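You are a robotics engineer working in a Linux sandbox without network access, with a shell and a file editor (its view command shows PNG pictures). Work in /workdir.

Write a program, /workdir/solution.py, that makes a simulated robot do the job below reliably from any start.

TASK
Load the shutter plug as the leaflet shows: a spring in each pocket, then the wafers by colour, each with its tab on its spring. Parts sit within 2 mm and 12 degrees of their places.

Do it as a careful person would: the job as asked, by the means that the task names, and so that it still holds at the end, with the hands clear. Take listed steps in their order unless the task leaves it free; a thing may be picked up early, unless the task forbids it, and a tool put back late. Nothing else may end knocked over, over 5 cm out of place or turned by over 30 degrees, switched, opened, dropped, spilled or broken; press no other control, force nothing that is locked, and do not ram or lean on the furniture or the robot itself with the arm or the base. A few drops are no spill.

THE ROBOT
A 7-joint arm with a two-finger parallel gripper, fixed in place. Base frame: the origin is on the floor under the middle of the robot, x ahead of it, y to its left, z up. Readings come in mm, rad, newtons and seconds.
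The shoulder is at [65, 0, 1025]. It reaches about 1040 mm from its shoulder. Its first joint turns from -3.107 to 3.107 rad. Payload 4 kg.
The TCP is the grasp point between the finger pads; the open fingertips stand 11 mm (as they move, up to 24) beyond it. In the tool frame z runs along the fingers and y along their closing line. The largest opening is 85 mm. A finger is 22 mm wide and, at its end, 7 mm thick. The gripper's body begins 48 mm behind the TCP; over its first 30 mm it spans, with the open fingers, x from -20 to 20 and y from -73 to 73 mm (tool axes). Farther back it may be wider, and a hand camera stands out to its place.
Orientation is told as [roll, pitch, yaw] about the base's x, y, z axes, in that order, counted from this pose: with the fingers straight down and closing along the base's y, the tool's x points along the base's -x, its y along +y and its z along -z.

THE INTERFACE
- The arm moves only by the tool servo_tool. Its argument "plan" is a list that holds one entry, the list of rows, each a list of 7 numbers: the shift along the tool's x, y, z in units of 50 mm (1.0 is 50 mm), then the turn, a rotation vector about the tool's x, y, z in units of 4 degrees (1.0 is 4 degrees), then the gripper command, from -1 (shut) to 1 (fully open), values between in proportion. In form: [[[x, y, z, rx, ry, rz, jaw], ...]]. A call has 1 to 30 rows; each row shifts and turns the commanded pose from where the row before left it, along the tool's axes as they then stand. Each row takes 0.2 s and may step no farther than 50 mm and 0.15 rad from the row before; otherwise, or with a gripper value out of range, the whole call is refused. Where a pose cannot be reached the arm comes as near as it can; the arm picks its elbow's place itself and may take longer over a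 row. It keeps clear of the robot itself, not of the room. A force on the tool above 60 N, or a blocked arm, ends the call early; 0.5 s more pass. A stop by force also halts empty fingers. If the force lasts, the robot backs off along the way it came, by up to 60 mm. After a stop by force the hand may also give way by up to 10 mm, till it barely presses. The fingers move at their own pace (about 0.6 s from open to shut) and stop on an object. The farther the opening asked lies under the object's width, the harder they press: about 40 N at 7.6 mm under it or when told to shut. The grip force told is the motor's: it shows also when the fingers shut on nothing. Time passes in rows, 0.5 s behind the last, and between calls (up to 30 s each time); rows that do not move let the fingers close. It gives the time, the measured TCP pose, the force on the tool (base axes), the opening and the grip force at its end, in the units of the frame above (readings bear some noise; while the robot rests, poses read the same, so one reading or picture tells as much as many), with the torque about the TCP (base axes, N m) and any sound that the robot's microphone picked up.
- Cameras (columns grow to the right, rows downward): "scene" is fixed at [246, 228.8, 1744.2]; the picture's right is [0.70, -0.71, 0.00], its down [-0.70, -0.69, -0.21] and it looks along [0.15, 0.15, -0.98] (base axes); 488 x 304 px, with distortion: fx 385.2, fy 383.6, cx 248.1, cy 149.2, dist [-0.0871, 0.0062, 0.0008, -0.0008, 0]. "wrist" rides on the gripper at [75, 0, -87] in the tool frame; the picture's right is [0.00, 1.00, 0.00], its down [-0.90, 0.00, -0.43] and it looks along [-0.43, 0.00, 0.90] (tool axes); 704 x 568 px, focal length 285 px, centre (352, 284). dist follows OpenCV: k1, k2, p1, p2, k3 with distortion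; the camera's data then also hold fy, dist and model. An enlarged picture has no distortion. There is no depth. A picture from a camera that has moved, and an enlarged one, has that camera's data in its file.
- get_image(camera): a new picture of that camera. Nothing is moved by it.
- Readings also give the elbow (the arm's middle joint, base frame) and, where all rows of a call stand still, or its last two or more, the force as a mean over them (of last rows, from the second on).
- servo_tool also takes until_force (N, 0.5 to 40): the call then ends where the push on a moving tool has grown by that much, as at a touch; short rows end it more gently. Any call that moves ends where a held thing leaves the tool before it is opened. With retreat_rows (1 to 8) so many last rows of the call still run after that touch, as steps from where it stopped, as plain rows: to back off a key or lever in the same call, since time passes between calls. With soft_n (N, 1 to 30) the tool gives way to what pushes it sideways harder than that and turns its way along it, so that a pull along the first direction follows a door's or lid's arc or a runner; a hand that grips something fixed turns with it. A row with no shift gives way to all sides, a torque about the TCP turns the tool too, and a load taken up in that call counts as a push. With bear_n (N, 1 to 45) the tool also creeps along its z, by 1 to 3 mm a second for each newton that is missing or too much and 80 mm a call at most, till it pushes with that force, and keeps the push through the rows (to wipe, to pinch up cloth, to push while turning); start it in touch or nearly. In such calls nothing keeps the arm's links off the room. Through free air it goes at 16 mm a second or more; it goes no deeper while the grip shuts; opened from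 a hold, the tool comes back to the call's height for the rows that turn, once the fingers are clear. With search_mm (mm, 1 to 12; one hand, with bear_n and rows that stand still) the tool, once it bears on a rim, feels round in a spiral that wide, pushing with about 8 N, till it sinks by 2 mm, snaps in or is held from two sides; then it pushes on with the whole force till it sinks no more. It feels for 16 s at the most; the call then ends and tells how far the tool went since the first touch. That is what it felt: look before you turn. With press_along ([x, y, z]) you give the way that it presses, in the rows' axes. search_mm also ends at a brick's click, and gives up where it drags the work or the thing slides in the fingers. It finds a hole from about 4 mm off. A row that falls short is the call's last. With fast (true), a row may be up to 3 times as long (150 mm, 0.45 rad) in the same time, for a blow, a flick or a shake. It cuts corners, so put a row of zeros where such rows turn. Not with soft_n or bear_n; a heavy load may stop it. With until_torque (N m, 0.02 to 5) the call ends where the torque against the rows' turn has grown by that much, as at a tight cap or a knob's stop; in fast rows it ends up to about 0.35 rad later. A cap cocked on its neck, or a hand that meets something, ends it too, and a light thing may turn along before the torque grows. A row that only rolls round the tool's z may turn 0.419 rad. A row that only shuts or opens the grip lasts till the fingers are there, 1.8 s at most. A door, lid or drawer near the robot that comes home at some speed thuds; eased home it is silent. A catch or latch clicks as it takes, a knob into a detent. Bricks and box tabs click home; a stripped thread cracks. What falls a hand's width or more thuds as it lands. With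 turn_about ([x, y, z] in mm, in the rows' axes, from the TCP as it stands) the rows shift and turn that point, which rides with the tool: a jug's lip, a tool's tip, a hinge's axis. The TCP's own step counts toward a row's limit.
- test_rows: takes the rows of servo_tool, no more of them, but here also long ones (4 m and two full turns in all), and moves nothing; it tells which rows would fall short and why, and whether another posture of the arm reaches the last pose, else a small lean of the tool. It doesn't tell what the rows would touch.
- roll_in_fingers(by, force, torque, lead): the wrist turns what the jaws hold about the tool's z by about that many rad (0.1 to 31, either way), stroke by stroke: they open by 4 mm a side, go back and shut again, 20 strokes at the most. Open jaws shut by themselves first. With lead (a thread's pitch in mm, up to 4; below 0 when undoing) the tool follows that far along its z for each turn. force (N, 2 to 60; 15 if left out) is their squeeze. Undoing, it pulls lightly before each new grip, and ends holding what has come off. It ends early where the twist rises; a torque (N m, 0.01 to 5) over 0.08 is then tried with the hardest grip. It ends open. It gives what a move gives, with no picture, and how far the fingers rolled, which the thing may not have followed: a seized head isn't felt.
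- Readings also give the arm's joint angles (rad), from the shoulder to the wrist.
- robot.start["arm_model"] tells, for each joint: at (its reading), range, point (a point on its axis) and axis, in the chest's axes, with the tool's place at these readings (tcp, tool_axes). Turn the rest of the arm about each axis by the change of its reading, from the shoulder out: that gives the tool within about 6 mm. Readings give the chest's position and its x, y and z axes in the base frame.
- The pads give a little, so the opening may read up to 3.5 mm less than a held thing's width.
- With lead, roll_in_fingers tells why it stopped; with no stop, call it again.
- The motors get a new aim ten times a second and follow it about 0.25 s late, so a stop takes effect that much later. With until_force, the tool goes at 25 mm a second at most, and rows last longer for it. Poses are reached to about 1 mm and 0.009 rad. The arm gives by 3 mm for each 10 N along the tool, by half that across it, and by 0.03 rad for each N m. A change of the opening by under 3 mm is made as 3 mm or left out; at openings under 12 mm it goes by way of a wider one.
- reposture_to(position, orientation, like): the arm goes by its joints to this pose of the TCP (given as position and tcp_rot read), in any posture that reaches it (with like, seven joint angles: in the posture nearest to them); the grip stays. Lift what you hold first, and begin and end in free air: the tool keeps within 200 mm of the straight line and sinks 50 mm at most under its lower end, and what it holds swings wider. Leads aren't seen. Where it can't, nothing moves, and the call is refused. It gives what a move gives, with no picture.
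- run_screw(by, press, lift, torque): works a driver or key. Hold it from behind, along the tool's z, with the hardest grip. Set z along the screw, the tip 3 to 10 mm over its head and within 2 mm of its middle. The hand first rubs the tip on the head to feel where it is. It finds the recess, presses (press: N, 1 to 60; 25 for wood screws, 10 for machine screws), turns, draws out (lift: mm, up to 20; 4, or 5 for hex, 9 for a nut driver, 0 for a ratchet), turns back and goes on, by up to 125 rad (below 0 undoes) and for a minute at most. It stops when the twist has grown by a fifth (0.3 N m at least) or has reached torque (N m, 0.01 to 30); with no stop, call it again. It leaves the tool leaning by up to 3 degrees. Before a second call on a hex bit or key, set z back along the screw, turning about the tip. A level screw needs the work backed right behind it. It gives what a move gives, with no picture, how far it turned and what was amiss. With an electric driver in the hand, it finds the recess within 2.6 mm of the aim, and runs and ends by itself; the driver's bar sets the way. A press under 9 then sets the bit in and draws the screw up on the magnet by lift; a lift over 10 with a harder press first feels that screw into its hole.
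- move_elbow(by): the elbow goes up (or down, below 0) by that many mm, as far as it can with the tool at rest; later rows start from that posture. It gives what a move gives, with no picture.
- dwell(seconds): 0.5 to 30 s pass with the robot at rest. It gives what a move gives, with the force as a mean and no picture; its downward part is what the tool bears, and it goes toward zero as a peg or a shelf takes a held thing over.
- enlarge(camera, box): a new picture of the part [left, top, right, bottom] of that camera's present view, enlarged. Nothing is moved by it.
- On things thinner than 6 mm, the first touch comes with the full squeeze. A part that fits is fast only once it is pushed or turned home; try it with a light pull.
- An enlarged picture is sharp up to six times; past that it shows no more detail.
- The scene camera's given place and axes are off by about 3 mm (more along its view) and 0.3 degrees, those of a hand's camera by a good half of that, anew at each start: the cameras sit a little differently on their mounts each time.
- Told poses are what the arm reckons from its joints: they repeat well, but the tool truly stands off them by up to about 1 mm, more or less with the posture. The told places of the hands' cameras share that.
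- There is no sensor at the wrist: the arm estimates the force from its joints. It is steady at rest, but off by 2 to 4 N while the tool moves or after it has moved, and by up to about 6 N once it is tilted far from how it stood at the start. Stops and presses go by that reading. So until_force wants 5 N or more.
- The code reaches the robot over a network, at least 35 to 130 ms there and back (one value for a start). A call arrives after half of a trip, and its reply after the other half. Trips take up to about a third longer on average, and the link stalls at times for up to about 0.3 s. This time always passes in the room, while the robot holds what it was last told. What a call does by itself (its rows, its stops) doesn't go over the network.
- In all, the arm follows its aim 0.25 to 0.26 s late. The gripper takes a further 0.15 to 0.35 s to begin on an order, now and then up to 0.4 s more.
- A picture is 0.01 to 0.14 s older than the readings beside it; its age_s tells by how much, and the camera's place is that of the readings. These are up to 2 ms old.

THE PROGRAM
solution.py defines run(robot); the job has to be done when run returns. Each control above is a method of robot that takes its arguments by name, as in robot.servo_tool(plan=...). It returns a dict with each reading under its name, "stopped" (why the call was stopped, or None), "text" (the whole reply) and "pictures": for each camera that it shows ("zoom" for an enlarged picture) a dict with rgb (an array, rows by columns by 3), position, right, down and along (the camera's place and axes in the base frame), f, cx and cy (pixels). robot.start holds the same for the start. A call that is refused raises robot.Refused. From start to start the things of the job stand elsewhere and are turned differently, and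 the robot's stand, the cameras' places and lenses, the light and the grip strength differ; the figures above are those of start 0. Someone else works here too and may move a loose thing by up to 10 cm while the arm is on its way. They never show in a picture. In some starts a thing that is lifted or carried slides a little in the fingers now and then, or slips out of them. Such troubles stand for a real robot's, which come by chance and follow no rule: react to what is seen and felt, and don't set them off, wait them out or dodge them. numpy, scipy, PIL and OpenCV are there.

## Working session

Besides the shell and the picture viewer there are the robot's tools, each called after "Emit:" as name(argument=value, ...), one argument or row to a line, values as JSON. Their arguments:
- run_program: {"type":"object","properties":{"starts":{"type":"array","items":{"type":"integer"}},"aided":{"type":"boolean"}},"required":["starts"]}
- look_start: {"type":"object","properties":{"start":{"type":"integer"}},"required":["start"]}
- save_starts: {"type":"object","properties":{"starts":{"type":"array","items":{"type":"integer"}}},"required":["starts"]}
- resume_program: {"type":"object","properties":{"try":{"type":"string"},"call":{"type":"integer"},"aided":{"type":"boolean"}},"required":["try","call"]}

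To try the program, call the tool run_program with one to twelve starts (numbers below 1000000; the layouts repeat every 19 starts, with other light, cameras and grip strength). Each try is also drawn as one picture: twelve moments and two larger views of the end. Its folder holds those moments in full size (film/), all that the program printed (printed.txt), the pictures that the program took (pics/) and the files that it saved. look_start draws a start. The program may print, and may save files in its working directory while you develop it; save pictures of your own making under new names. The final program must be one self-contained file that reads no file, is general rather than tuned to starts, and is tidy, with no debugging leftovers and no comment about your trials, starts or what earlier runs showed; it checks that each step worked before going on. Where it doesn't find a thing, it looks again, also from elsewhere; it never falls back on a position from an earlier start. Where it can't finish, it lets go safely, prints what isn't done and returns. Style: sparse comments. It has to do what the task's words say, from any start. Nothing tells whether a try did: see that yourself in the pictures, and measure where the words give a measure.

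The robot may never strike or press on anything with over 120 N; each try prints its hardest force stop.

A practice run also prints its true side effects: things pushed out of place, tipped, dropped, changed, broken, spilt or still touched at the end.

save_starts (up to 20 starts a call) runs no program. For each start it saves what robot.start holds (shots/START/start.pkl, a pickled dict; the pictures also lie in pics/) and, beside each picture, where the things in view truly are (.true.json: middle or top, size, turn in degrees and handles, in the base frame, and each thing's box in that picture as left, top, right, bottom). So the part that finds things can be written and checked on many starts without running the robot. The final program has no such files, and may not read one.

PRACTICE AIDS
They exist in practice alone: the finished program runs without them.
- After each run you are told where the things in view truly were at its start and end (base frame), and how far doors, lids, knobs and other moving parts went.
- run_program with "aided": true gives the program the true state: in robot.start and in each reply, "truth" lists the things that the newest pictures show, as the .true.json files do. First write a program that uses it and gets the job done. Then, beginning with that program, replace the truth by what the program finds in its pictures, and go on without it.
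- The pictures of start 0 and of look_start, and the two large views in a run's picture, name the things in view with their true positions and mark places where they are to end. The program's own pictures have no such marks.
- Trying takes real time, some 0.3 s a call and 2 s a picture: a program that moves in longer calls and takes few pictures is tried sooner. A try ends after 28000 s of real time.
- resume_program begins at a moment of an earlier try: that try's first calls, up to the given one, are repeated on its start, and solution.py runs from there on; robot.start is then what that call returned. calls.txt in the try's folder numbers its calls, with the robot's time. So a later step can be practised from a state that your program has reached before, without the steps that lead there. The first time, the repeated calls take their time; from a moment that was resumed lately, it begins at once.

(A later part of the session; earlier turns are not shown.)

```bash
cd /workdir && cat build.sh && ls && wc -l src/*.py && cat runs/078_start167/log.txt | tail -150
```

```text
#!/bin/bash
cd /workdir
if [ "$1" = final ]; then cat src/a_head.py src/b_see.py src/c_arm.py src/d_job.py | grep -v '#D$' > solution.py
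else cat src/a_head.py src/b_see.py src/c_arm.py src/d_job.py $1 src/z_dev.py > solution.py; fi
python3 -m py_compile solution.py && wc -l solution.py
__pycache__
build.sh
dv.py
final_060.py
final_069.py
fit0.py
ld.py
lib0.py
lib1.py
m.png
mont.py
mounts.pkl
off.py
pics
plot.py
runs
see.py
shots
sm.sh
solution.py
src
src_026
src_033
src_035
src_036
src_039
src_040
src_046
src_051
src_056
src_060
src_069
start0
sw.sh
t1.py
t2.py
t3.py
t5.py
t6.py
t7.py
t8.py
t9.py
t_cam.py
t_cam2.py
t_ends.py
t_shine.py
t_stray.py
t_three.py
   164 src/a_head.py
   470 src/b_see.py
   235 src/c_arm.py
   941 src/d_job.py
    31 src/x_corner.py
    19 src/x_drop.py
    36 src/x_end.py
    55 src/x_foot.py
    30 src/x_grip.py
    25 src/x_lie.py
    14 src/x_loose.py
    13 src/x_press.py
    35 src/x_prop.py
    17 src/x_rack.py
    46 src/x_sq.py
    55 src/x_stand.py
    10 src/x_stick.py
     6 src/x_test.py
    27 src/z_dev.py
  2229 total
lower 6 -0.0 [364.2 291.4 777.2] [-0.1, 0.7, 1.3]
held [ 3.9   0.   37.13] 2.1
      [v112_wheld t=1019.9]
follow [-0.18 -0.02 -0.  ] 0.8791946308724832
slot 3 0 0 [ 3.09  0.25 16.92]
lower 3.0 -0.2 [458.8 350.  826.9] [0.8, 0.7, 1.1]
lower 3.0 0.2 [458.6 349.9 824.3] [0.7, 0.5, 0.4]
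lower 3.0 0.2 [458.8 349.9 821.3] [-2.1, 0.9, -0.5]
lower 3.0 0.2 [458.9 350.1 818.3] [-1.8, 1.1, -0.9]
lower 3.0 -0.0 [458.  350.  815.1] [0.1, 2.1, 0.9]
release [2.59 0.11 1.91] 2.027580394363099
      [v113_wrel t=1033.9]
      [v114_wcheck t=1037.8]
lower 3 0.0 [458.2 349.8 828.2] [-1.1, 0.8, -0.8]
lower 3 0.1 [458.2 350.  825.3] [-1.0, 1.5, -0.7]
lower 3 -0.1 [458.6 350.4 822.1] [-0.1, 1.4, 0.0]
lower 3 -0.3 [458.9 350.4 818.9] [-0.9, 1.2, 1.9]
lower 3 0.1 [458.4 349.8 816.3] [-0.2, 0.6, 1.3]
lower 3 0.2 [458.3 349.9 813.4] [0.1, 0.9, 1.1]
pressed 0.3277243941231518
      [v115_slots t=1050.3]
slid -0.20000000000000284 [-0.2   0.05 -0.  ] 0.8652173913043478
slot 0 1.4496901 1.4801093
slot 1 1.5012707 1.2779272
slot 2 1.2920151 1.3069156
slot 3 1.3594444 1.2567955
slot 4 0.17338847 0.40140104
slot 5 0.19868135 0.36268494
tabs [('copper', True), ('brass', True), ('steel', True), ('steel', True), None, None]
pockets [0.19 0.36] [0.6  0.86] [0.54 0.51]
      [v116_over t=1052.8]
      [v117_wafer t=1055.4]
wafer 4 None
      [v118_wafer t=1056.7]
wafer 5 (array([492.85, 127.66, 774.07]), -31.38599906310924, 1, 'copper')
      [v119_pre t=1059.5]
side False False [492.85 127.66 774.07] [ 0.   -0.06 -0.  ] 1.0
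lower 7 -0.2 [491.4 124.5 794.5] [-1.7, 1.3, 1.1]
lower 6 0.0 [490.6 124.7 788.7] [-1.5, 0.6, 1.5]
held [ 3.85  0.   36.62] 2.1
      [v120_down t=1079.3]
touch -0.4 [361.3 288.2 780. ] [-0.2, 1.9, 0.3]
touch 0.0 [361.2 288.2 778.4] [0.1, 2.6, -0.1]
touch 0.4 [361.4 288.6 776.8] [-0.3, 2.3, 1.5]
touch 2.4 [361.4 288.6 776.8] [-1.0, 1.5, 5.2]
set down [0.28 0.52 0.1 ]
ROUTED 4
      [v121_three t=1092.1]
      [v122_three t=1093.8]
      [v123_three t=1095.7]
pose [ -20.2  -112.44   11.92] [ 0.07  1.   -0.03] 0.9745121303609349 427 copper
sunk False True
      [v124_lpre t=1099.8]
side True True [364.44 288.96 762.07] [ 0.74 -0.13  0.  ] 0.5952380952380952
lower 7 -0.6 [361.5 288.6 782. ] [-1.3, 3.4, 0.6]
lower 6 -0.3 [361.6 288.7 776.3] [-0.3, 2.8, 1.1]
held [ 3.47  0.   36.23] 2.1
      [v125_wheld t=1119.9]
follow [-0.43 -0.29 -0.01] 0.8
slot 4 0 0 [10.07 -0.31 17.79]
lower 3.0 -0.3 [462.9 345.2 826.8] [0.0, 1.1, 0.1]
lower 3.0 0.1 [463.2 345.1 824.2] [-1.7, 1.8, 0.2]
lower 3.0 0.1 [462.9 345.1 821.2] [-0.9, 1.7, 0.9]
lower 3.0 0.2 [463.2 345.3 818.3] [-1.1, 1.3, 0.5]
lower 3.0 -0.2 [462.8 345.6 814.9] [-1.0, 0.2, 1.0]
release [9.57 0.18 2.59] 1.8275803943630535
      [v126_wrel t=1136.4]
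      [v127_wcheck t=1140.5]
lower 3 0.2 [462.7 345.  827.8] [0.1, 1.8, -0.8]
lower 3 0.4 [462.6 345.  825. ] [-0.2, 1.1, -0.5]
lower 3 0.4 [462.7 345.3 822. ] [-0.8, 1.4, 0.6]
lower 3 0.3 [463.  345.4 818.9] [-0.5, 1.4, 1.0]
lower 3 0.8 [462.6 345.7 816.4] [0.1, 0.9, 2.0]
lower 1 1.7 [462.5 345.7 816.3] [-0.5, 0.7, 3.0]
stuck 3.2276283942510418
lower 3 0.7 [462.5 345.5 819.2] [0.1, 1.4, -0.4]
lower 3 0.5 [462.5 345.4 816. ] [-1.8, 0.8, 0.8]
lower 1 0.5 [462.4 345.4 815. ] [-1.1, 0.6, 1.1]
lower 1 0.4 [462.6 345.4 813.9] [-1.4, 1.0, 1.1]
pressed 0.8275803943630535
      [v128_slots t=1161.9]
slid -3.552713678800501e-15 [-0.04 -0.08  0.01] 0.8316326530612245
slot 0 1.462704 1.4665885
slot 1 1.4997727 1.3235829
slot 2 1.3530345 1.2881144
slot 3 1.3466458 1.2603139
slot 4 1.6962132 1.4761144
slot 5 0.19727239 0.37697944
tabs [('copper', True), ('brass', True), ('steel', True), ('steel', True), ('copper', True), None]
pockets [0.31] [0.91] [0.47]
      [v129_over t=1164.3]
      [v130_wafer t=1166.7]
wafer 1 (array([397.06, 186.02, 774.07]), -31.415790746537652, 1, 'brass')
      [v131_pre t=1173.7]
side False False [397.06 186.02 774.07] [ 0.7   0.06 -0.  ] 0.9404761904761905
lower 7 0.3 [398.6 188.8 795.7] [1.0, 2.9, 0.7]
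lower 6 0.1 [398.5 188.9 789.5] [0.6, 1.1, -0.1]
held [ 3.98 -0.   37.42] 2.1
      [v132_down t=1196.0]
touch -0.2 [360.8 287.  781.6] [-0.1, 0.5, -0.6]
touch -0.3 [360.8 287.  779.5] [1.1, 0.4, 0.2]
touch 0.1 [360.6 287.3 777.9] [1.3, 0.7, 0.3]
touch 2.1 [360.6 287.3 777.9] [0.7, -0.1, 4.5]
set down [-0.11  0.19  0.41]
ROUTED 5
      [v133_three t=1208.0]
      [v134_three t=1209.7]
      [v135_three t=1211.6]
pose [ -20.38 -112.75   11.21] [-0.02  1.   -0.02] 0.9969555525887653 510 brass
sunk False True
      [v136_lpre t=1215.7]
side True True [363.91 289.51 762.07] [ 0.18  0.26 -0.  ] 0.5595238095238095
lower 7 -0.4 [361.1 287.6 782.7] [-1.2, 2.4, 0.5]
lower 6 -0.2 [361.1 287.7 776.9] [-0.5, 1.6, 0.0]
held [ 3.59 -0.   36.82] 2.1
      [v137_wheld t=1231.5]
follow [-0.03 -0.04 -0.  ] 0.7727272727272727
slot 5 0 0 [16.03  0.06 17.9 ]
lower 3.0 -0.1 [467.2 340.9 827.7] [-1.5, 0.8, 0.5]
lower 3.0 -0.1 [467.5 341.1 824.7] [-0.7, 0.9, 0.5]
lower 3.0 -0.2 [466.9 340.2 821.6] [-0.5, 1.4, 1.4]
lower 4.0 0.3 [467.1 340.4 818.1] [-0.1, 2.8, 1.0]
lower 3.0 0.2 [467.3 340.4 815. ] [-0.4, 1.0, 1.4]
release [16.46 -0.23  2.1 ] 1.9276283942510872
      [v138_wrel t=1243.1]
      [v139_wcheck t=1246.9]
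lower 3 -0.4 [467.5 340.5 827.4] [0.4, 0.8, -0.6]
lower 3 -0.6 [467.6 340.8 824.2] [0.7, 0.9, 0.7]
lower 3 -0.8 [467.5 340.8 821. ] [-0.9, 0.9, 0.7]
lower 3 0.4 [467.5 340.8 819.2] [-1.0, 0.2, 0.9]
lower 3 -0.5 [467.3 340.7 815.3] [1.1, 2.0, -0.2]
lower 1 -0.5 [467.  340.7 814.3] [0.4, 1.9, 0.1]
lower 1 -0.6 [467.3 340.5 813.2] [0.3, 1.3, 0.5]
pressed 0.1276283942511327
      [v140_slots t=1260.7]
slid 0.09999999999999787 [0.12 0.54 0.01] 0.8148148148148148
slot 0 1.4257686 1.443969
slot 1 1.4812816 1.3412542
slot 2 1.3218702 1.2668744
slot 3 1.32852 1.2234601
slot 4 1.654878 1.4543667
slot 5 1.6288662 1.9683441
tabs [('copper', True), ('brass', True), ('steel', True), ('steel', True), ('copper', True), ('brass', True)]
pockets [] [] []
      [v141_level t=1264.3]
ends [2.3 2.3 2.2 2.2 2.3 2.2] 0.050000000000000266
      [v142_end t=1266.2]
Done: six springs and six wafers are in.
      [v143_missed t=1268.1]
real time 791.3083846569061
```

```bash
cd /workdir && cat src/a_head.py src/c_arm.py
```

```text
"""Loads the shutter plug: six springs into the pockets, then six wafers by colour."""
from itertools import product

import cv2
import numpy as np
from scipy.ndimage import distance_transform_edt, gaussian_filter1d, map_coordinates
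from scipy.optimize import least_squares
from scipy.spatial import cKDTree
from scipy.spatial.transform import Rotation as Rot

FLIP = np.diag([-1.0, 1.0, -1.0])
UP = np.array([0.0, 0.0, 1.0])
CAM_AT = np.array([75.1, 0.0, -87.9])
CAM_AXES = np.array([[0, 1, 0], [-0.9025, 0, -0.4307], [-0.4307, 0, 0.9025]]).T
TIP = 24.0


def rz(deg):
    return Rot.from_euler('z', deg, degrees=True).as_matrix()


def down(yaw, lean=0.0):
    return rz(yaw) @ FLIP @ Rot.from_euler('y', lean, degrees=True).as_matrix()


def wrap(deg):
    return (deg + 180) % 360 - 180


def unit(v):
    return v / np.linalg.norm(v, axis=-1, keepdims=True)


def blur(img, sigma):
    return cv2.GaussianBlur(img, (0, 0), sigma)


class View:
    """A picture with its camera's place."""

    def __init__(self, pic, at, axes):
        self.rgb = pic['rgb'].astype(np.float32)
        self.grey = self.rgb.mean(2)
        self.f = np.array([pic['f'], pic.get('fy', pic['f'])])
        self.c = np.array([pic['cx'], pic['cy']]) - 0.5
        self.at, self.axes = np.asarray(at, float), axes

    def px(self, points):
        q = (np.asarray(points) - self.at) @ self.axes
        return self.c + self.f * q[..., :2] / np.maximum(q[..., 2:], 1e-3)

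    def ray(self, uv):
        return self.axes @ np.append((np.asarray(uv) - self.c) / self.f, 1.0)

    def lift(self, point, z):
        """The point at height z on the line of sight through the given one."""
        return self.at + (point - self.at) * (z - self.at[2]) / (point[2] - self.at[2])

    def sample(self, points, img=None):
        uv = self.px(points).astype(np.float32)
        return cv2.remap(self.rgb if img is None else img, uv[..., 0], uv[..., 1], cv2.INTER_LINEAR,
                         borderMode=cv2.BORDER_REPLICATE)

    def inside(self, points, margin=0):
        uv = self.px(points)
        return ((uv >= margin) & (uv < np.array(self.grey.shape[::-1]) - 1 - margin)).all(-1)


def edge_offsets(img, uv, normal, span):
    """Where brightness rises most steeply along each normal, and how steeply."""
    t = np.arange(-span, span + 0.01, 0.5)
    line = uv[:, None] + normal[:, None] * t[None, :, None]
    side = normal[:, None, ::-1] * [-1, 1]
    profile = np.mean([map_coordinates(img, (line + k * side).T[::-1], order=1, mode='nearest').T
                       for k in (-2, -1, 0, 1, 2)], axis=0)
    rise = gaussian_filter1d(profile, 2, axis=1, order=1, mode='nearest') * 2
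    k, i = np.clip(rise.argmax(1), 1, len(t) - 2), np.arange(len(uv))
    a, b, c = rise[i, k - 1], rise[i, k], rise[i, k + 1]
    return t[k] + 0.5 * np.clip(0.5 * (a - c) / np.minimum(a - 2 * b + c, -1e-9), -1, 1), b


def fit_edges(view, model, x, reach, stiff=0.0, light=None):
    """Fits model(x) -> (edge points, steps toward their bright side); x[:3] is a shift.

    Returns x and the share of the points that lie on an edge.
    """
    img = np.log((view.grey if light is None else light) + 12)

    def shown(x):
        points, steps = model(x)
        uv = view.px(points)
        return uv, unit(view.px(points + 0.02 * steps) - uv)

    x = np.array(x, float)
    if reach:
        gy, gx = (np.clip(g, -0.04, 0.04) for g in np.gradient(blur(img, 2.5)))
        uv, normal = shown(x)
        shifts = np.mgrid[-reach:reach + 1:3, -reach:reach + 1:3].reshape(2, -1).T
        u, v = np.clip(uv.round().astype(int) + shifts[:, None], 0, np.array(img.shape[::-1]) - 1).T
        best = shifts[(gx[v, u].T @ normal[:, 0] + gy[v, u].T @ normal[:, 1]).argmax()]
        depth = (model(x)[0].mean(0) - view.at) @ view.axes[:, 2]
        x[:3] += view.axes[:, :2] @ (best / view.f) * depth
    start = x.copy()
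    for span in (9, 5, 3):
        uv, normal = shown(x)
        off, rise = edge_offsets(img, uv, normal, span)
        seen = (rise > 0.015) & view.inside(model(x)[0], 3)
        if seen.sum() < 12:
            return x, 0.0
        goal = uv + normal * off[:, None]
        misfit = lambda x: ((view.px(model(x)[0]) - goal) * normal).sum(1)[seen]
        x = least_squares(lambda x: np.append(misfit(x), stiff * (x - start)), x, loss='cauchy', f_scale=0.7).x
    return x, float((abs(misfit(x)) < 1.2).sum() / len(seen))


def find_mount(pic):
    """The hand camera's true place in the tool frame, from the side faces of the shut fingers."""
    rows = []
    for s in (-1, 1):
        rows += [(s * 5.7, z, -s, 0) for z in np.arange(-11, 6, 0.5)]
        rows += [(s * 5.7, z, s, 0) for z in np.arange(14, 20, 0.5)]
        rows += [(s * y, -13.35, 0, 1) for y in np.arange(1.6, 5.3, 0.2)]
        rows += [(s * y, 20.7, 0, 1) for y in np.arange(0.02, 0.5, 0.025)]
    rows = np.array(rows)
    points, steps = np.insert(rows[:, :2], 0, 11, axis=1), np.insert(rows[:, 2:], 0, 0, axis=1)
    model = lambda x: (points * [1, 1 + x[3] / 5.7, 1] + x[:3], steps)
    view = View(pic, CAM_AT, CAM_AXES)
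    x, share = max((fit_edges(view, model, [-d / 2, 0, d, 0], 90) for d in range(-6, 7, 3)), key=lambda fit: fit[1])
    return CAM_AT - x[:3], share


PITCH, PLUG_R, POCKET_Y, AXIS_HEIGHT, SPRING_TOP = 6.5, 11.0, 7.8, 36.0, 10.2


def side_of(slot):
    return 1 if slot % 2 == 0 else -1


def slot_edges(slots, pockets):
    """Rims of these slots and pockets in the plug's frame: x from the blue end, y to the first pocket."""
    rows = []
    for slot in slots:
        x, s = (slot - 2.5) * PITCH, side_of(slot)
        for y in np.arange(-5.5, 5.3, 0.5):
            rows.append((x - s * 1.3, s * y, -s, 0))
            if abs(y) > 3.9:
                rows.append((x + s * 1.3, s * y, s, 0))
        rows += [(x + d, -s * 6.05, 0, -s) for d in (-0.7, -0.35, 0, 0.35, 0.7)]
    for slot in pockets:
        x, s = (slot - 2.5) * PITCH, side_of(slot)
        for a in np.radians(np.arange(-130, 131, 10)):
            rows.append((x + 2.3 * np.sin(a), s * (POCKET_Y + 2.3 * np.cos(a)), np.sin(a), s * np.cos(a)))
    x, y, nx, ny = np.array(rows).T
    z = np.sqrt(PLUG_R ** 2 - y ** 2)
    return np.stack([x, y, z], 1), np.stack([nx, ny, -ny * y / z], 1)


def fit_plug(view, centre, yaw, reach, slots=range(6), pockets=range(6), stiff=0.0):
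    points, steps = slot_edges(slots, pockets)
    facing = (unit(points * [0, 1, 1]) * unit((view.at - centre) @ rz(yaw))).sum(1) > 0.3
    points, steps = points[facing], steps[facing]
    x, share = fit_edges(view, lambda x: (points @ rz(x[3]).T + x[:3], steps @ rz(x[3]).T), [*centre, yaw], reach,
                         stiff * np.array([0, 0, 1, 1]))
    return x[:3], x[3], share


SHOULDER, HAND, REACH = np.array([65.0, 0, 1025]), 309.5, 722.0
NEAREST, READY = 275.0, [380, 300, 1040]


def azimuth(point):
    return bearing(point - [60, 0, 0])


def bearing(direction):
    return np.degrees(np.arctan2(direction[1], direction[0]))


def stretch(p, R):
    """How far the wrist is from the shoulder, with the tool at this pose."""
    return np.linalg.norm(p - HAND * R[:, 2] - SHOULDER)


def within_reach(p, R, reach=REACH):
    """The place p, drawn in toward the robot as far as the arm needs."""
    wrist = p - HAND * R[:, 2] - SHOULDER
    excess = np.hypot(*wrist[:2]) - np.sqrt(reach ** 2 - wrist[2] ** 2)
    return p - max(excess, 0) * unit(wrist * [1, 1, 0])


def jaw_for(gap):
    return gap / 42.5 - 1


class Missed(Exception):
    """A step did not work; it may be tried again."""


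class Arm:
    """Moves the tool, keeps track of the commanded pose and takes pictures."""

    def __init__(self, robot):
        self.robot, self.mount, self.jaw = robot, CAM_AT, 1.0
        self.read(robot.start, sync=True)
        self.wide = robot.get_image(camera='wrist')['pictures']['wrist']

    def read(self, reply, sync=False):
        self.reply, self.gap = reply, reply['finger_gap']
        self.p = np.array(reply['position'], float)
        self.R = Rot.from_euler('xyz', reply['tcp_rot']).as_matrix() @ FLIP
        if sync or reply['stopped']:
            self.aim_p, self.aim_R = self.p.copy(), self.R.copy()

    def at(self, offset):
        return self.p + self.R @ np.asarray(offset, float)

    def yaw(self):
        return np.degrees(np.arctan2(-self.aim_R[0, 1], self.aim_R[1, 1]))

    def row(self, shift=(0, 0, 0), turn=(0, 0, 0)):
        shift, turn = np.round(shift, 1), np.round(turn, 1)
        self.aim_p = self.aim_p + self.aim_R @ shift
        self.aim_R = self.aim_R @ Rot.from_rotvec(turn, degrees=True).as_matrix()
        return [float(v) for v in (*(shift / 50), *(turn / 4), self.jaw)]

    def send(self, rows, hold=2):
        rows = rows + [self.row()] * hold
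        for k in range(0, len(rows), 30):
            self.read(self.robot.servo_tool(plan=[rows[k:k + 30]]))
            if self.reply['stopped']:
                raise Missed(self.reply['stopped'])

    def path(self, p, yaw=None, lean=0.0):
        p0, R0 = self.aim_p, self.aim_R
        turn, tilt = 0.0, np.zeros(3)
        if yaw is not None:
            # Turn the way round that keeps the last joint in its range.
            wrist = np.degrees(self.reply['joint angles'][6]) - 180 + azimuth(p0)
            now = wrist + wrap(self.yaw() - wrist)
            turn = azimuth(p) - 180 + wrap(yaw - azimuth(p) + 180) - now
            tilt = Rot.from_matrix(R0.T @ down(now, lean)).as_rotvec(degrees=True)
        count = int(np.ceil(max(1, np.linalg.norm(p - p0) / 45, np.hypot(turn, np.linalg.norm(tilt)) / 8)))
        rows = []
        for f in np.arange(1, count + 1) / count:
            R = rz(turn * f) @ R0 @ Rot.from_rotvec(tilt * f, degrees=True).as_matrix()
            rows.append(self.row(self.aim_R.T @ (p0 + (p - p0) * f - self.aim_p),
                                 Rot.from_matrix(self.aim_R.T @ R).as_rotvec(degrees=True)))
        return rows

    def go(self, p, yaw=None, lean=0.0, over=None):
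        """Moves through free air: straight, or up, across at no less than the height over, and down."""
        p, rows = np.asarray(p, float), []
        if over is not None:
            top = max(over, min(p[2], over + 170))
            if top - self.aim_p[2] > 2:
                rows += self.path(within_reach(np.append(self.aim_p[:2], top), self.aim_R)) + [self.row()]
            if top - p[2] > 2:
                above = within_reach(np.append(p[:2], top), down(yaw, lean))
                self.send(rows + self.path(above, yaw, lean))
                rows = []
                if self.astray():
                    self.send([], 5)
                if self.astray():
                    log('astray above', self.p, self.aim_p, self.reply['joint angles'], self.reply['contact_force'])  #D
                    self.read(self.reply, sync=True)
                    self.go(above, yaw, lean)
                yaw = None
        for _ in range(3):
            self.send(rows + self.path(p, yaw, lean), 2)
            rows = []
            if self.astray():
                self.send([], 5)
            pressing = np.linalg.norm(self.reply['contact_force']) > 10
            if self.astray(): log('astray', self.p, self.aim_p, self.reply['joint angles'], self.reply['contact_force'])  #D
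            if self.astray(4 if pressing else 12):
                if pressing:
                    self.send(self.path(self.p))
                self.read(self.reply, sync=True)
                raise Missed('the arm did not get there')
            off = self.R.T @ (self.p - self.aim_p)
            twist = Rot.from_matrix(self.aim_R.T @ self.R).as_rotvec()
            self.aim_p = self.aim_p + self.R @ (off - off.clip(-0.5, 0.5))
            self.aim_R = self.aim_R @ Rot.from_rotvec(twist - twist.clip(-0.0045, 0.0045)).as_matrix()
            if np.linalg.norm(self.p - p) < 1.6:
                break
        if np.linalg.norm(self.p - p) > 4:
            raise Missed('the arm did not get there')

    def astray(self, slack=4):
        twist = Rot.from_matrix(self.aim_R.T @ self.R).magnitude()
        return np.linalg.norm(self.p - self.aim_p) > slack or twist > 0.03

    def shift(self, x, y, z, step=3, hold=2):
        """A slow move by whole millimetres along the tool's axes; gives how far it fell short."""
        before, way = self.p, np.array([x, y, z], float)
        count = int(np.ceil(abs(way).max() / step))
        marks = np.round(way * np.arange(count + 1)[:, None] / count)
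        self.send([self.row(d) for d in np.diff(marks, axis=0)], hold)
        return way - self.R.T @ (self.p - before)

    def align(self, offset, goal):
        """Brings a point of the tool to the goal, level with it to a tenth of a millimetre.

        The motors take whole millimetres, so the rest is made by a short rise with the tool tilted.
        """
        before = self.p
        self.send([self.row((0.5, 0.5, 0.5))], 3)
        rows = [self.row(np.where(self.R.T @ (self.p - before) > 0.5, 0.2, -0.2))]
        for _ in range(3):
            miss = self.R.T @ (goal - self.at(offset))
            if not rows and abs(miss[:2]).max() < 0.25 and abs(miss[2]) < 0.75:
                break
            whole = np.round(miss)
            tilt = np.round(2 * np.degrees((miss - whole)[:2] / 10)) / 2
            turn = np.array([tilt[1], -tilt[0], 0])
            rows += [self.row((0, 0, -4)), self.row(turn=turn), self.row((0, 0, -10)), self.row(turn=-turn),
                     self.row(whole * [1, 1, 0]), self.row((0, 0, 10)), self.row((0, 0, 4 + whole[2]))]
            self.send(rows, 3)
            rows = []
        self.aim_p = self.p.copy()

    def lower(self, *steps):
        """Goes on along the fingers step by step; False as soon as something holds the tool up."""
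        short = 0.0
        for step in steps:
            short += self.shift(0, 0, step)[2]
            log('lower', step, round(short, 1), self.p, self.reply['contact_force'])  #D
            if short > 1.3:
                return False
        return True

    def touch(self, step, most, needed=True):
        """Goes on by equal steps, most mm at most, till something holds the tool up; it stays in light touch."""
        short, length = 0.0, np.linalg.norm(step)
        for _ in range(int(most / length)):
            short += self.shift(*step) @ step / length
            log('touch', round(short, 1), self.p, self.reply['contact_force'])  #D
            if short > 1.2:
                return self.send([self.row(-np.round(np.multiply(step, (short - 1.2) / length)))])
        if needed:
            raise Missed('nothing was touched')

    def touch_floor(self, step, offset, floor, slack=3):
        """Brings a point of the tool down on a floor of about known height; a touch that comes early is tried again."""
        self.touch(step, 12)
        if self.at(offset)[2] > floor + 1.2:
            self.touch(step, 12)
        if self.at(offset)[2] > floor + slack:
            raise Missed('something is in the way of the fingers')

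    def stroke(self, way):
        """Draws what the tool bears on that far along the tool's x, lifts off and comes back."""
        self.shift(way, 0, 0, 1)
        self.shift(0, 0, -7, 4)
        self.shift(-way, 0, 0)

    def rise(self, z):
        """Goes up toward this height, as far as the arm can."""
        self.send(self.path(within_reach(np.append(self.aim_p[:2], max(self.p[2], z)), self.aim_R, REACH + 10)), 4)
        self.read(self.reply, sync=self.astray())

    def unwind(self):
        """Brings the elbow back up if it has swung to the side."""
        if abs(self.reply['joint angles'][2]) > 0.7:
            self.rise(READY[2])
            if self.p[2] < READY[2] - 150:
                raise Missed('the arm does not rise')
            try:
                self.read(self.robot.reposture_to(position=READY, orientation=[0, 0, -1.57],
                                                  like=[0.75, 0.3, 0, 1.5, 0, 1.35, 0.8]), sync=True)
            except self.robot.Refused:
                pass

    def grip(self, gap):
        self.jaw = jaw_for(gap)
        self.send([], 6)

    def pinch(self, width):
        """Shuts the fingers in steps, from about this width on, till they squeeze lightly; False if they never do."""
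        for gap in np.arange(max(width - 3.5, 7), 6.5, -3.5):
            self.grip(gap)
            if self.gap > gap + 1.2:
                return self.gap < width + 2
        return False

    def look(self, point=None, width=118):
        """A picture from the hand camera; with a point, enlarged round it."""
        if point is None:
            pic = self.robot.get_image(camera='wrist')['pictures']['wrist']
        else:
            pic = self.zoom(self.R.T @ (point - self.p), width)
        return View(pic, self.at(self.mount), self.R @ CAM_AXES)

    def zoom(self, offset, width):
        size = np.array(self.wide['rgb'].shape[1::-1])
        box = np.round(width * size / size[0])
        corner = np.clip(np.round(View(self.wide, self.mount, CAM_AXES).px(offset) - box / 2), 0, size - box)
        reply = self.robot.enlarge(camera='wrist', box=[int(v) for v in (*corner, *(corner + box))])
        return reply['pictures']['zoom']
```

```bash
cd /workdir && sed -n 1,420p src/d_job.py
```

```text
CODE = ('copper', 'brass', 'steel', 'steel', 'copper', 'brass')
SPRING_ORDER = (0, 2, 4, 1, 3, 5)
BENCH, HIGH_LOOK, TILE_LOOK, CLOSE_LOOK = 740.0, 390.0, 250.0, 190.0
WAFER_SEAT, WAFER_GRIP, OVERHANG, PLATE = 13.0, 9, 9.0, np.array([55, 31.5])
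AJAR, LEAN, CORNER = 14.0, 68.2, np.array([-11.0, 0, TIP])
PAST_MIDDLE, LEAN_BACK = 1.3, -9.0
TILES = ((-100, 20), (-260, 20), (-260, -100), (-100, -100), (-100, -170), (60, -170), (60, -90), (-260, -170),
         (60, 20), (-400, 20), (-400, -100), (-260, 130), (220, -90), (220, 20), (220, -170), (-100, 130), (60, 130),
         (220, 130), (380, -130), (380, 0))


def tiles_round(x, y):
    return sorted(TILES, key=lambda tile: np.hypot(tile[0] - x, tile[1] - y))


def lean_for(point):
    """How far the hand has to lean outward to reach a point on the bench."""
    for lean in (0, 10, 20):
        R = down(azimuth(point) + 180, lean)
        if stretch(point - R @ [-8, 0, TIP + 15], R) < REACH + 4:
            return lean
    return 30


class Unfinished(Exception):
    """The job cannot go on."""


class Job:
    def __init__(self, robot):
        self.robot, self.arm = robot, Arm(robot)
        self.bench, self.wood, self.rack, self.metals, self.askew = BENCH, None, None, {}, []
        self.empty, self.felt, self.open, self.seated = list(range(6)), set(), list(range(6)), set()
        self.held, self.missed, self.misses, self.presses = np.array([0, 0, TIP + 4]), None, 0, 0
        self.chance = np.random.default_rng(0)
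        self.search_for(glints, 10, TILES)

    def place(self, x, y, z):
        return self.plug + rz(self.yaw) @ [x, y, z]

    def move(self, point, offset, yaw, lean=0.0):
        """Takes a point of the tool over everything on the bench to the given place."""
        leaning = lean or self.arm.R[2, 2] > -0.99
        self.arm.go(point - down(yaw, lean) @ offset, yaw, lean, self.bench + (130 if leaning else 100))

    def look_down(self, point, height, yaw, width=118, aside=(0, 0)):
        camera = np.append(point[:2], self.bench + height) + down(yaw)[:, :2] @ aside
        tool, out = camera - down(yaw) @ self.arm.mount, rz(self.yaw)[:, 1]
        tool += max(NEAREST - (tool - SHOULDER) @ out, 0) * out
        self.move(within_reach(tool, down(yaw)), np.zeros(3), yaw)
        return self.arm.look(point if width else None, width)

    def overview(self, x=0, y=70):
        tag('over')  #D
        view = self.look_down(self.place(x, y, 0), HIGH_LOOK, self.yaw - 90, None)
        return view, Map(view, self.place(0, 0, -AXIS_HEIGHT), self.yaw, (420, 260), 1.5)

    def hover(self, place):
        self.arm.go(within_reach(np.append(place[:2], READY[2]), FLIP), azimuth(place) - 180)

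    def measure_mount(self, places):
        """Finds how the hand camera sits, over the first of these places where the shut fingers show clearly."""
        self.arm.jaw = -1.0
        for k, place in enumerate(places):
            self.hover(place)
            mount, share = find_mount(self.arm.zoom([11, 0, 3], 118))
            log('mount', mount, share)  #D
            if share > 0.96 - 0.025 * k:
                self.arm.mount = mount
                return
        raise Missed('the fingers do not show clearly')

    def find_plug(self):
        arm = self.arm
        spots = cradle_spots(self.robot.get_image(camera='scene')['pictures']['scene'], BENCH)
        places = [spot + rz(azimuth(spot)) @ [x, y, 0] for spot in spots for x, y in ((40, 0), (90, 60), (90, -60))]
        places += [SHOULDER + rz(azimuth(arm.p) + turn) @ [600, 0, 0] for turn in (0, 35, 70, -35, -70)]
        arm.unwind()
        self.measure_mount(places)
        arm.grip(85)
        for place in places:
            self.hover(place)
            for ring in blue_spots(arm.look(), BENCH, place)[:6]:
                view = arm.look(ring)
                self.plug, self.yaw, share = fit_plug(view, *rough_plug(view, ring), 12)
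                log('plug', self.plug, self.yaw, share)  #D
                if share > 0.6:
                    self.neutral = plug_grey(view, self.plug, self.yaw)
                    return
        raise Unfinished('the plug was not found')

    def measure_plug(self, yaw, reach=45):
        """Fits the plug from close by, with the hand turned as it will work there."""
        fits = []
        self.move(self.place(0, 0, 40), [10, 0, TIP], yaw)
        for height in (36, 24):
            self.arm.go(self.place(0, 0, height) - self.arm.R @ [10, 0, TIP])
            tag('plug')  #D
            view = self.arm.look(self.place(0, 0, 10))
            fits.append(fit_plug(view, self.plug, self.yaw, reach, self.open))
            log('fit', fits[-1])  #D
        fits = [fit for fit in fits if fit[2] > 0.55]
        if not fits:
            raise Missed('the plug is not where it was')
        self.plug, self.yaw = np.mean([fit[0] for fit in fits], axis=0), np.mean([fit[1] for fit in fits])
        self.bench = self.plug[2] - AXIS_HEIGHT

    def follow_plug(self, view):
        plug, _, share = fit_plug(view, self.plug, self.yaw, 0, self.open, self.open, 20.0)
        log('follow', (plug - self.plug) @ rz(self.yaw), share)  #D
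        if share > 0.55:
            self.plug[:2] = plug[:2]

    def get_bearings(self):
        self.find_plug()
        self.measure_plug(self.yaw)
        _, flat = self.overview()
        self.wood = Wood(flat.rgb[flat.away(self.place(0, -60, 0)) < 130], self.neutral)
        self.leaflet_room = room_map(flat, leaflet_area(flat, self.wood))
        self.front = front_edge(flat)
        self.cradle, self.ledge = self.plug.copy(), self.place(-PLATE[0], 0, 8 - AXIS_HEIGHT)
        log('front', self.front)  #D

    def on_bench(self, point):
        return (point - self.plug) @ rz(self.yaw)[:, 1] > self.front + 8 and self.leaflet_room(point)[0] > -4

    def can_work(self, point, yaw, spare=7):
        """Whether the hand, turned so, keeps clear of the leaflet and of the end of its last joint's range."""
        return self.leaflet_room(point + 100 * down(yaw)[:, 0])[0] > -25 and abs(wrap(yaw - azimuth(point))) >= spare

    def search_for(self, sign, apart, tiles):
        """Begins the search for a new kind of part."""
        self.sign, self.apart, self.tiles, self.rounds = sign, apart, list(tiles), 0
        self.spots, self.awkward, self.dismissed = [], [], []

    def survey(self, point):
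        """Notes the places round a point that may hold a part of the kind that is being loaded."""
        tag('tile')  #D
        view = self.look_down(point, TILE_LOOK, self.yaw - 90, 264)
        for spot in spots_in(view, self.bench, self.wood, self.sign, self.apart, 4 if self.rounds else 35):
            log('spot', (spot - self.plug) @ rz(self.yaw))  #D
            known = any(np.linalg.norm((spot - other)[:2]) < 10 for other in self.spots + self.awkward + self.dismissed)
            if not known and self.on_bench(spot) and not self.on_cradle(view.lift(spot, self.plug[2] + 8)):
                self.spots.append(spot)

    def survey_on(self, what):
        """Surveys the next part of the bench; when all were seen it begins anew, elsewhere and up to the leaflet."""
        if self.tiles:
            point = self.place(*self.tiles.pop(0), -AXIS_HEIGHT)
            if self.leaflet_room(point)[0] > -60:
                self.survey(point)
            return
        self.rounds += 1
        if self.rounds > 3:
            raise Unfinished(f'no {what} was found')
        self.tiles = [(x + 30 * self.rounds, y - 20 * self.rounds) for x, y in TILES]
        self.dismissed, self.rack = [], None

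    def on_cradle(self, points):
        return (abs((points - self.place(6.5, 0, 0)) @ rz(self.yaw)[:, :2]) < [35.5, 18]).all(-1)

    def sight_spring(self, spot):
        """Finds a spring from above: (view, point, yaw, floor), or None."""
        self.arm.jaw = jaw_for(AJAR)
        floor = np.append(spot[:2], self.bench)
        tag('sight')  #D
        view = self.look_down(floor, CLOSE_LOOK, self.yaw - 90)
        found = spring_at(view, floor, 11, self.wood)
        if found is None:
            return None
        point, yaw = found
        if self.wood.other(Map(view, point, 0, 12, 0.4)).mean() > 0.45:
            tag('sight2')  #D
            aside = self.look_down(point, CLOSE_LOOK, self.yaw - 90, aside=(0, 35))
            again = spring_at(aside, np.append(point[:2], self.bench), 11, self.wood)
            if again:
                rise = height_of(view, point, aside, again[0]) - point[2]
                log('rise', rise)  #D
                if 4 < rise < 45:
                    return view, view.lift(point, point[2] + rise), yaw, self.bench + rise
        return view, point, yaw, self.bench

    def best_grip(self, view, point, floor, grips):
        """(room, grip) of the roomiest of these grips: (yaw, the part's x in the tool, half the hand's width)."""
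        flat = Map(view, np.append(point[:2], floor), 0, 40, 0.25)
        things = self.on_cradle(flat.points)
        if floor == self.bench:
            things |= flat.wider_than(self.wood.other(flat), 6)
        for spot in self.spots + self.awkward:
            things |= (flat.away(spot) < 4) & (np.linalg.norm((spot - point)[:2]) > 7)
        room = room_map(flat, things & (flat.away(point) > 3))
        rated = []
        for yaw, x, half in grips:
            hand = np.array([(u - x, v, 0) for u in range(-11, 12, 2) for v in np.linspace(-half, half, 15)])
            clear, tool = min(room(point + hand @ down(yaw).T).min(), 4), point - x * down(yaw)[:, 0]
            merit = clear - 0.004 * abs(wrap(yaw - self.yaw)) - 0.02 * abs(x) + 0.4 * half
            if self.can_work(tool, yaw, 0):
                rated.append((merit + self.can_work(tool, yaw), clear, (yaw, x, half)))
        if not rated:
            raise Missed('the leaflet is in the way')
        return max(rated)[1:]

    def free_place(self):
        """A clear place on the bench, and a yaw at which the hand can lean over there."""
        _, flat = self.overview(0, -20)
        large = flat.wider_than(self.wood.other(flat), 8)
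        things = large | (self.wood.metal(flat) > 0.8)
        for spot in self.spots + self.awkward:
            things |= flat.away(spot) < 4
        room = room_map(flat, things | ~flat.seen)
        knuckle_room = room_map(flat, large & ((flat.points - self.plug) @ rz(self.yaw)[:, 1] > self.front + 5))
        hand = np.array([(u, v, 0) for u in range(-170, 21, 10) for v in (-20, 0, 20)])
        knuckles = np.array([(u, v, 0) for u in range(-110, -59, 10) for v in (-32, 32)])
        places = [(self.place(x, y, -AXIS_HEIGHT), self.yaw + turn) for x in range(-160, 161, 20)
                  for y in np.arange(min(self.front + 45, -70), -50, 10) for turn in (0, 180)]

        def merit(place):
            point, level, R = place[0], down(place[1]), down(place[1], LEAN)
            x, y, _ = (point - self.plug) @ rz(self.yaw)
            clear = min(room(point + hand @ level.T).min(), knuckle_room(point + knuckles @ level.T).min(), 30)
            return (clear + 0.2 * min(y - self.front, 75) - 0.03 * np.hypot(x, y + 90)
                    - 10 * max(stretch(point - R @ CORNER, R) - REACH + 5, 0))

        return max(places, key=merit)

    def check_hold(self, width, slack=0.8):
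        if abs(self.arm.gap - width) > slack:
            raise Missed('the fingers do not hold the part')

    def take_standing(self, view, top, floor, lean=0.0):
        """Takes up a standing spring by its top; gives its foot's place in the tool."""
        arm, foot = self.arm, top - SPRING_TOP * UP
        yaws = azimuth(top) + np.arange(165, 196, 3) if lean else self.yaw + np.arange(0, 360, 3)
        room, (yaw, _, _) = self.best_grip(view, top, floor, [(yaw, 7.5, 15) for yaw in yaws])
        log('grip', room, yaw, lean)  #D
        back = 4 if room < 2.5 else 0
        offset = np.array([np.clip(8.5 - room, 7.5, 9.3) + back, 0, TIP + 6.5 - SPRING_TOP])
        up = -down(yaw, lean)[:, 2]
        self.move(top + 20 * up, offset, yaw, lean)
        arm.align(offset, top + 16 * up)
        if not arm.lower(6, 10):
            raise Missed('something is in the way of the fingers')
        if back:
            arm.shift(back, 0, 0)
        held = self.held = arm.R.T @ (foot - arm.p) * [1, 0, 1]
        arm.grip(0)
        log('held', held, arm.gap)  #D
        self.check_hold(4.0)
        arm.shift(0, 0, -15, 5, 0)
        return held

    def set_down(self, place, held, yaw, lean=0.0, over=True):
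        """Sets what is held on the bench, with the tool's point held at that place, and lets go."""
        arm, R = self.arm, down(yaw, lean)
        if over:
            self.move(place + 35 * UP, held, yaw, lean * (lean < 40))
        arm.go(place + 25 * UP - R @ held, yaw, lean)
        arm.go(place + 6 * UP - R @ held)
        tag('down'); arm.look(arm.at(held), 160)  #D
        arm.touch(np.round(-2.2 * R[2]), 30)
        log('set down', arm.at(held) - place)  #D
        if lean > 40:
            arm.shift(2, 0, -1)
            arm.grip(arm.gap - 1.5)
            arm.grip(arm.gap + 1.6)
        arm.grip(arm.gap + 10)
        arm.shift(0, 0, -25, 5)

    def lay_out(self, view, middle, yaw, floor, size, place, heading):
        """Moves a lying part of size (length, width) to a place, with its length along the hand's heading."""
        arm = self.arm
        grips = [(yaw + 90 * k, x * (size[k % 2] / 2 + 9), size[1 - k % 2] / 2 + 17)
                 for k in range(4) for x in (0, 0.4, -0.4, 0.75, -0.75)]
        room, (turn, x, half) = self.best_grip(view, middle, floor, grips)
        log('flat grip', room, turn - yaw, x, half)  #D
        width = 2 * half - 34
        held = self.held = np.array([x + np.sign(x) * np.clip(0.3 - room, 0, 1.6), 0, TIP])
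        arm.jaw = jaw_for(max(width + 8, AJAR))
        under = np.append(middle[:2], floor)
        self.move(under + 18 * UP, held, turn)
        arm.align(held, under + 12 * UP)
        if not arm.lower(7):
            raise Missed('something is in the way of the fingers')
        arm.touch_floor((0, 0, 2), held, floor, 3 if floor == self.bench else 5)
        tag('flat'); arm.look(arm.at(held), 160)  #D
        arm.grip(max(width - 5, 0))
        log('flat held', arm.gap, arm.at(held) - under)  #D
        self.check_hold(width, 1.8)
        arm.shift(0, 0, -10, 3, 0)
        self.set_down(place, held, heading + turn - yaw)

    def take_by_corner(self, point, heading, width):
        """Grips a lying part with the hand leaning far over, the fingers' lower corners at a point of the bench."""
        arm = self.arm
        arm.jaw = jaw_for(max(width + 8, AJAR))
        self.move(point + 25 * UP, CORNER, heading, LEAN)
        arm.align(CORNER, point + 12 * UP)
        arm.shift(-8, 0, 3)
        tag('corner'); arm.look(point, 118)  #D
        arm.touch_floor((-2, 0, 1), CORNER, self.bench)
        log('corner', (arm.at(CORNER) - point) @ down(heading))  #D
        tag('corner'); arm.look(point, 118)  #D
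        arm.grip(max(width - 5, 0))
        tag('corner'); arm.look(point, 118)  #D
        log('corner held', arm.gap)  #D
        self.check_hold(width, 1.8)
        arm.shift(25, 0, -10, 4)

    def set_right(self, spot):
        """Stands a lying, raised or far spring on a clear part of the bench."""
        self.arm.unwind()
        place, heading = self.free_place()
        log('free', (place - self.plug) @ rz(self.yaw), heading)  #D
        found = self.sight_spring(spot)
        if found is None:
            return
        view, point, yaw, floor = found
        if yaw is None:
            lean = lean_for(point)
            self.set_down(place, self.take_standing(view, point, floor, lean), heading, lean)
        else:
            self.lay_out(view, point, yaw, floor, (11, 4), place, heading)
        self.spots.insert(0, place)
        self.arm.unwind()
        found = yaw is not None and self.sight_spring(place)
        if not found or found[2] is None:
            return
        heading += (found[2] - heading + 90) % 180 - 90
        middle, R = np.append(found[1][:2], self.bench), down(heading, LEAN)
        # The pads have to cover the spring's middle, or they squeeze it out.
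        self.take_by_corner(middle + PAST_MIDDLE * down(heading)[:, 0], heading, 4)
        foot = CORNER + R.T @ ((5.5 - PAST_MIDDLE) * down(heading)[:, 0] + 2 * UP)
        self.set_down(place, foot, heading, LEAN_BACK, False)

    def fetch_spring(self, wanted):
        """Takes up a spring; those that stand on the bench within easy reach come first."""
        while True:
            if self.spots:
                spot = self.spots.pop(0)
                found = self.sight_spring(spot)
                if found:
                    view, point, yaw, floor = found
                    if yaw is None and floor == self.bench and not lean_for(point):
                        return self.take_standing(view, point, floor)
                    if all(np.linalg.norm(point - other) > 4 for other in self.awkward):
                        self.awkward.append(point)
            elif self.awkward and (len(self.awkward) >= wanted or not self.tiles):
                self.set_right(self.awkward.pop(0))
            else:
                self.survey_on('further spring')

    def seat_spring(self, slot, held):
        """Lowers the spring just outside its pocket, draws it in against the pocket's wall and lets it down."""
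        arm, side = self.arm, side_of(slot)
        goal = lambda: self.place((slot - 2.5) * PITCH, side * (POCKET_Y + 1.4), 13.9)
        self.move(goal() + 14 * UP, held, self.yaw)
        self.check_hold(4.0)
        tag('held')  #D
        self.follow_plug(arm.look(self.place(0, 0, 10), 130))
        for along in (0, 0.6, -0.6, 1.2, -1.2):
            arm.align(held + [along, 0, 0], goal())
            log('slot', slot, along, (arm.at(held) - self.plug) @ rz(self.yaw))  #D
            if arm.lower(6):
                arm.shift(0, -2 * side, 0)
                log('drawn', (arm.at(held) - self.plug) @ rz(self.yaw))  #D
                if side * (arm.at(held) - self.plug) @ rz(self.yaw)[:, 1] > POCKET_Y - 0.1:
                    arm.shift(0, -side, 0)
                if arm.lower(3) or arm.at(held)[2] < self.plug[2] + 5.8:
                    log('release', (arm.at(held) - self.plug) @ rz(self.yaw), arm.reply['contact_force'])  #D
                    arm.grip(AJAR)
                    arm.shift(0, 0, -20, 5, 0)
                    return
            log('blocked at', (arm.at(held) - self.plug) @ rz(self.yaw))  #D
            tag('sblock'); arm.look(self.place(0, 0, 10), 130)  #D
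            arm.shift(0, 0, -round(goal()[2] - arm.at(held)[2] + 2))
            self.check_hold(4.0)
        raise Missed('the spring does not go into its pocket')

    def inspect(self, yaw):
        """Looks straight down on the plug, which may have slid in its cradle; gives the picture, its place and yaw."""
        self.arm.jaw = jaw_for(AJAR)
        for width in (160, 264, 160):
            view = self.look_down(self.place(-3, 0, 9), CLOSE_LOOK, yaw, width)
            slid = slid_by(view, self.plug, self.yaw)
            if slid is None:
                continue
            plug, turn, share = max((fit_plug(view, self.place(slid, y, 0), self.yaw, 0, self.open, stiff=20.0)
                                     for y in np.arange(-1.8, 1.9, 0.6)), key=lambda fit: fit[2])
            log('slid', slid, (plug - self.plug) @ rz(self.yaw), share)  #D
            self.plug = self.place(slid * (abs(slid) > 0.7), 0, 0)
            if width == 160:
                return (view, plug, turn) if share > 0.4 else (view, self.plug, self.yaw)
        raise Missed('the plug is not seen clearly')

    def reseat_spring(self, slot):
        """Feels for a spring that stands out of its pocket and, if there is one, puts it in anew."""
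        arm, offset = self.arm, np.array([7.5, 0, TIP])
        mouth = self.place((slot - 2.5) * PITCH, side_of(slot) * POCKET_Y, PLUG_R + 0.7)
        arm.jaw = jaw_for(AJAR)
        self.move(mouth + 16 * UP, offset, self.yaw)
        arm.align(offset, mouth + 12 * UP)
        arm.lower(6, 3, 3)
        self.held = offset + [0, 0, 7]
        arm.grip(0)
        arm.shift(0, 0, -15, 5, 0)
        log('perched', slot, arm.gap)  #D
        if arm.gap > 2:
            self.seat_spring(slot, self.held)
        else:
            self.felt.add(slot)

    def clear_spring(self, view, ignore):
        """Takes away a spring that lies on the plug or its cradle; False if there is none."""
        arm = self.arm
        middle, yaw, score = coil_at(view, self.place(3, 0, 4), 36, self.wood, ignore)
        log('stray', (middle - self.plug) @ rz(self.yaw), yaw, score)  #D
        if score < 0.06 or not self.on_cradle(middle):
            return False
```

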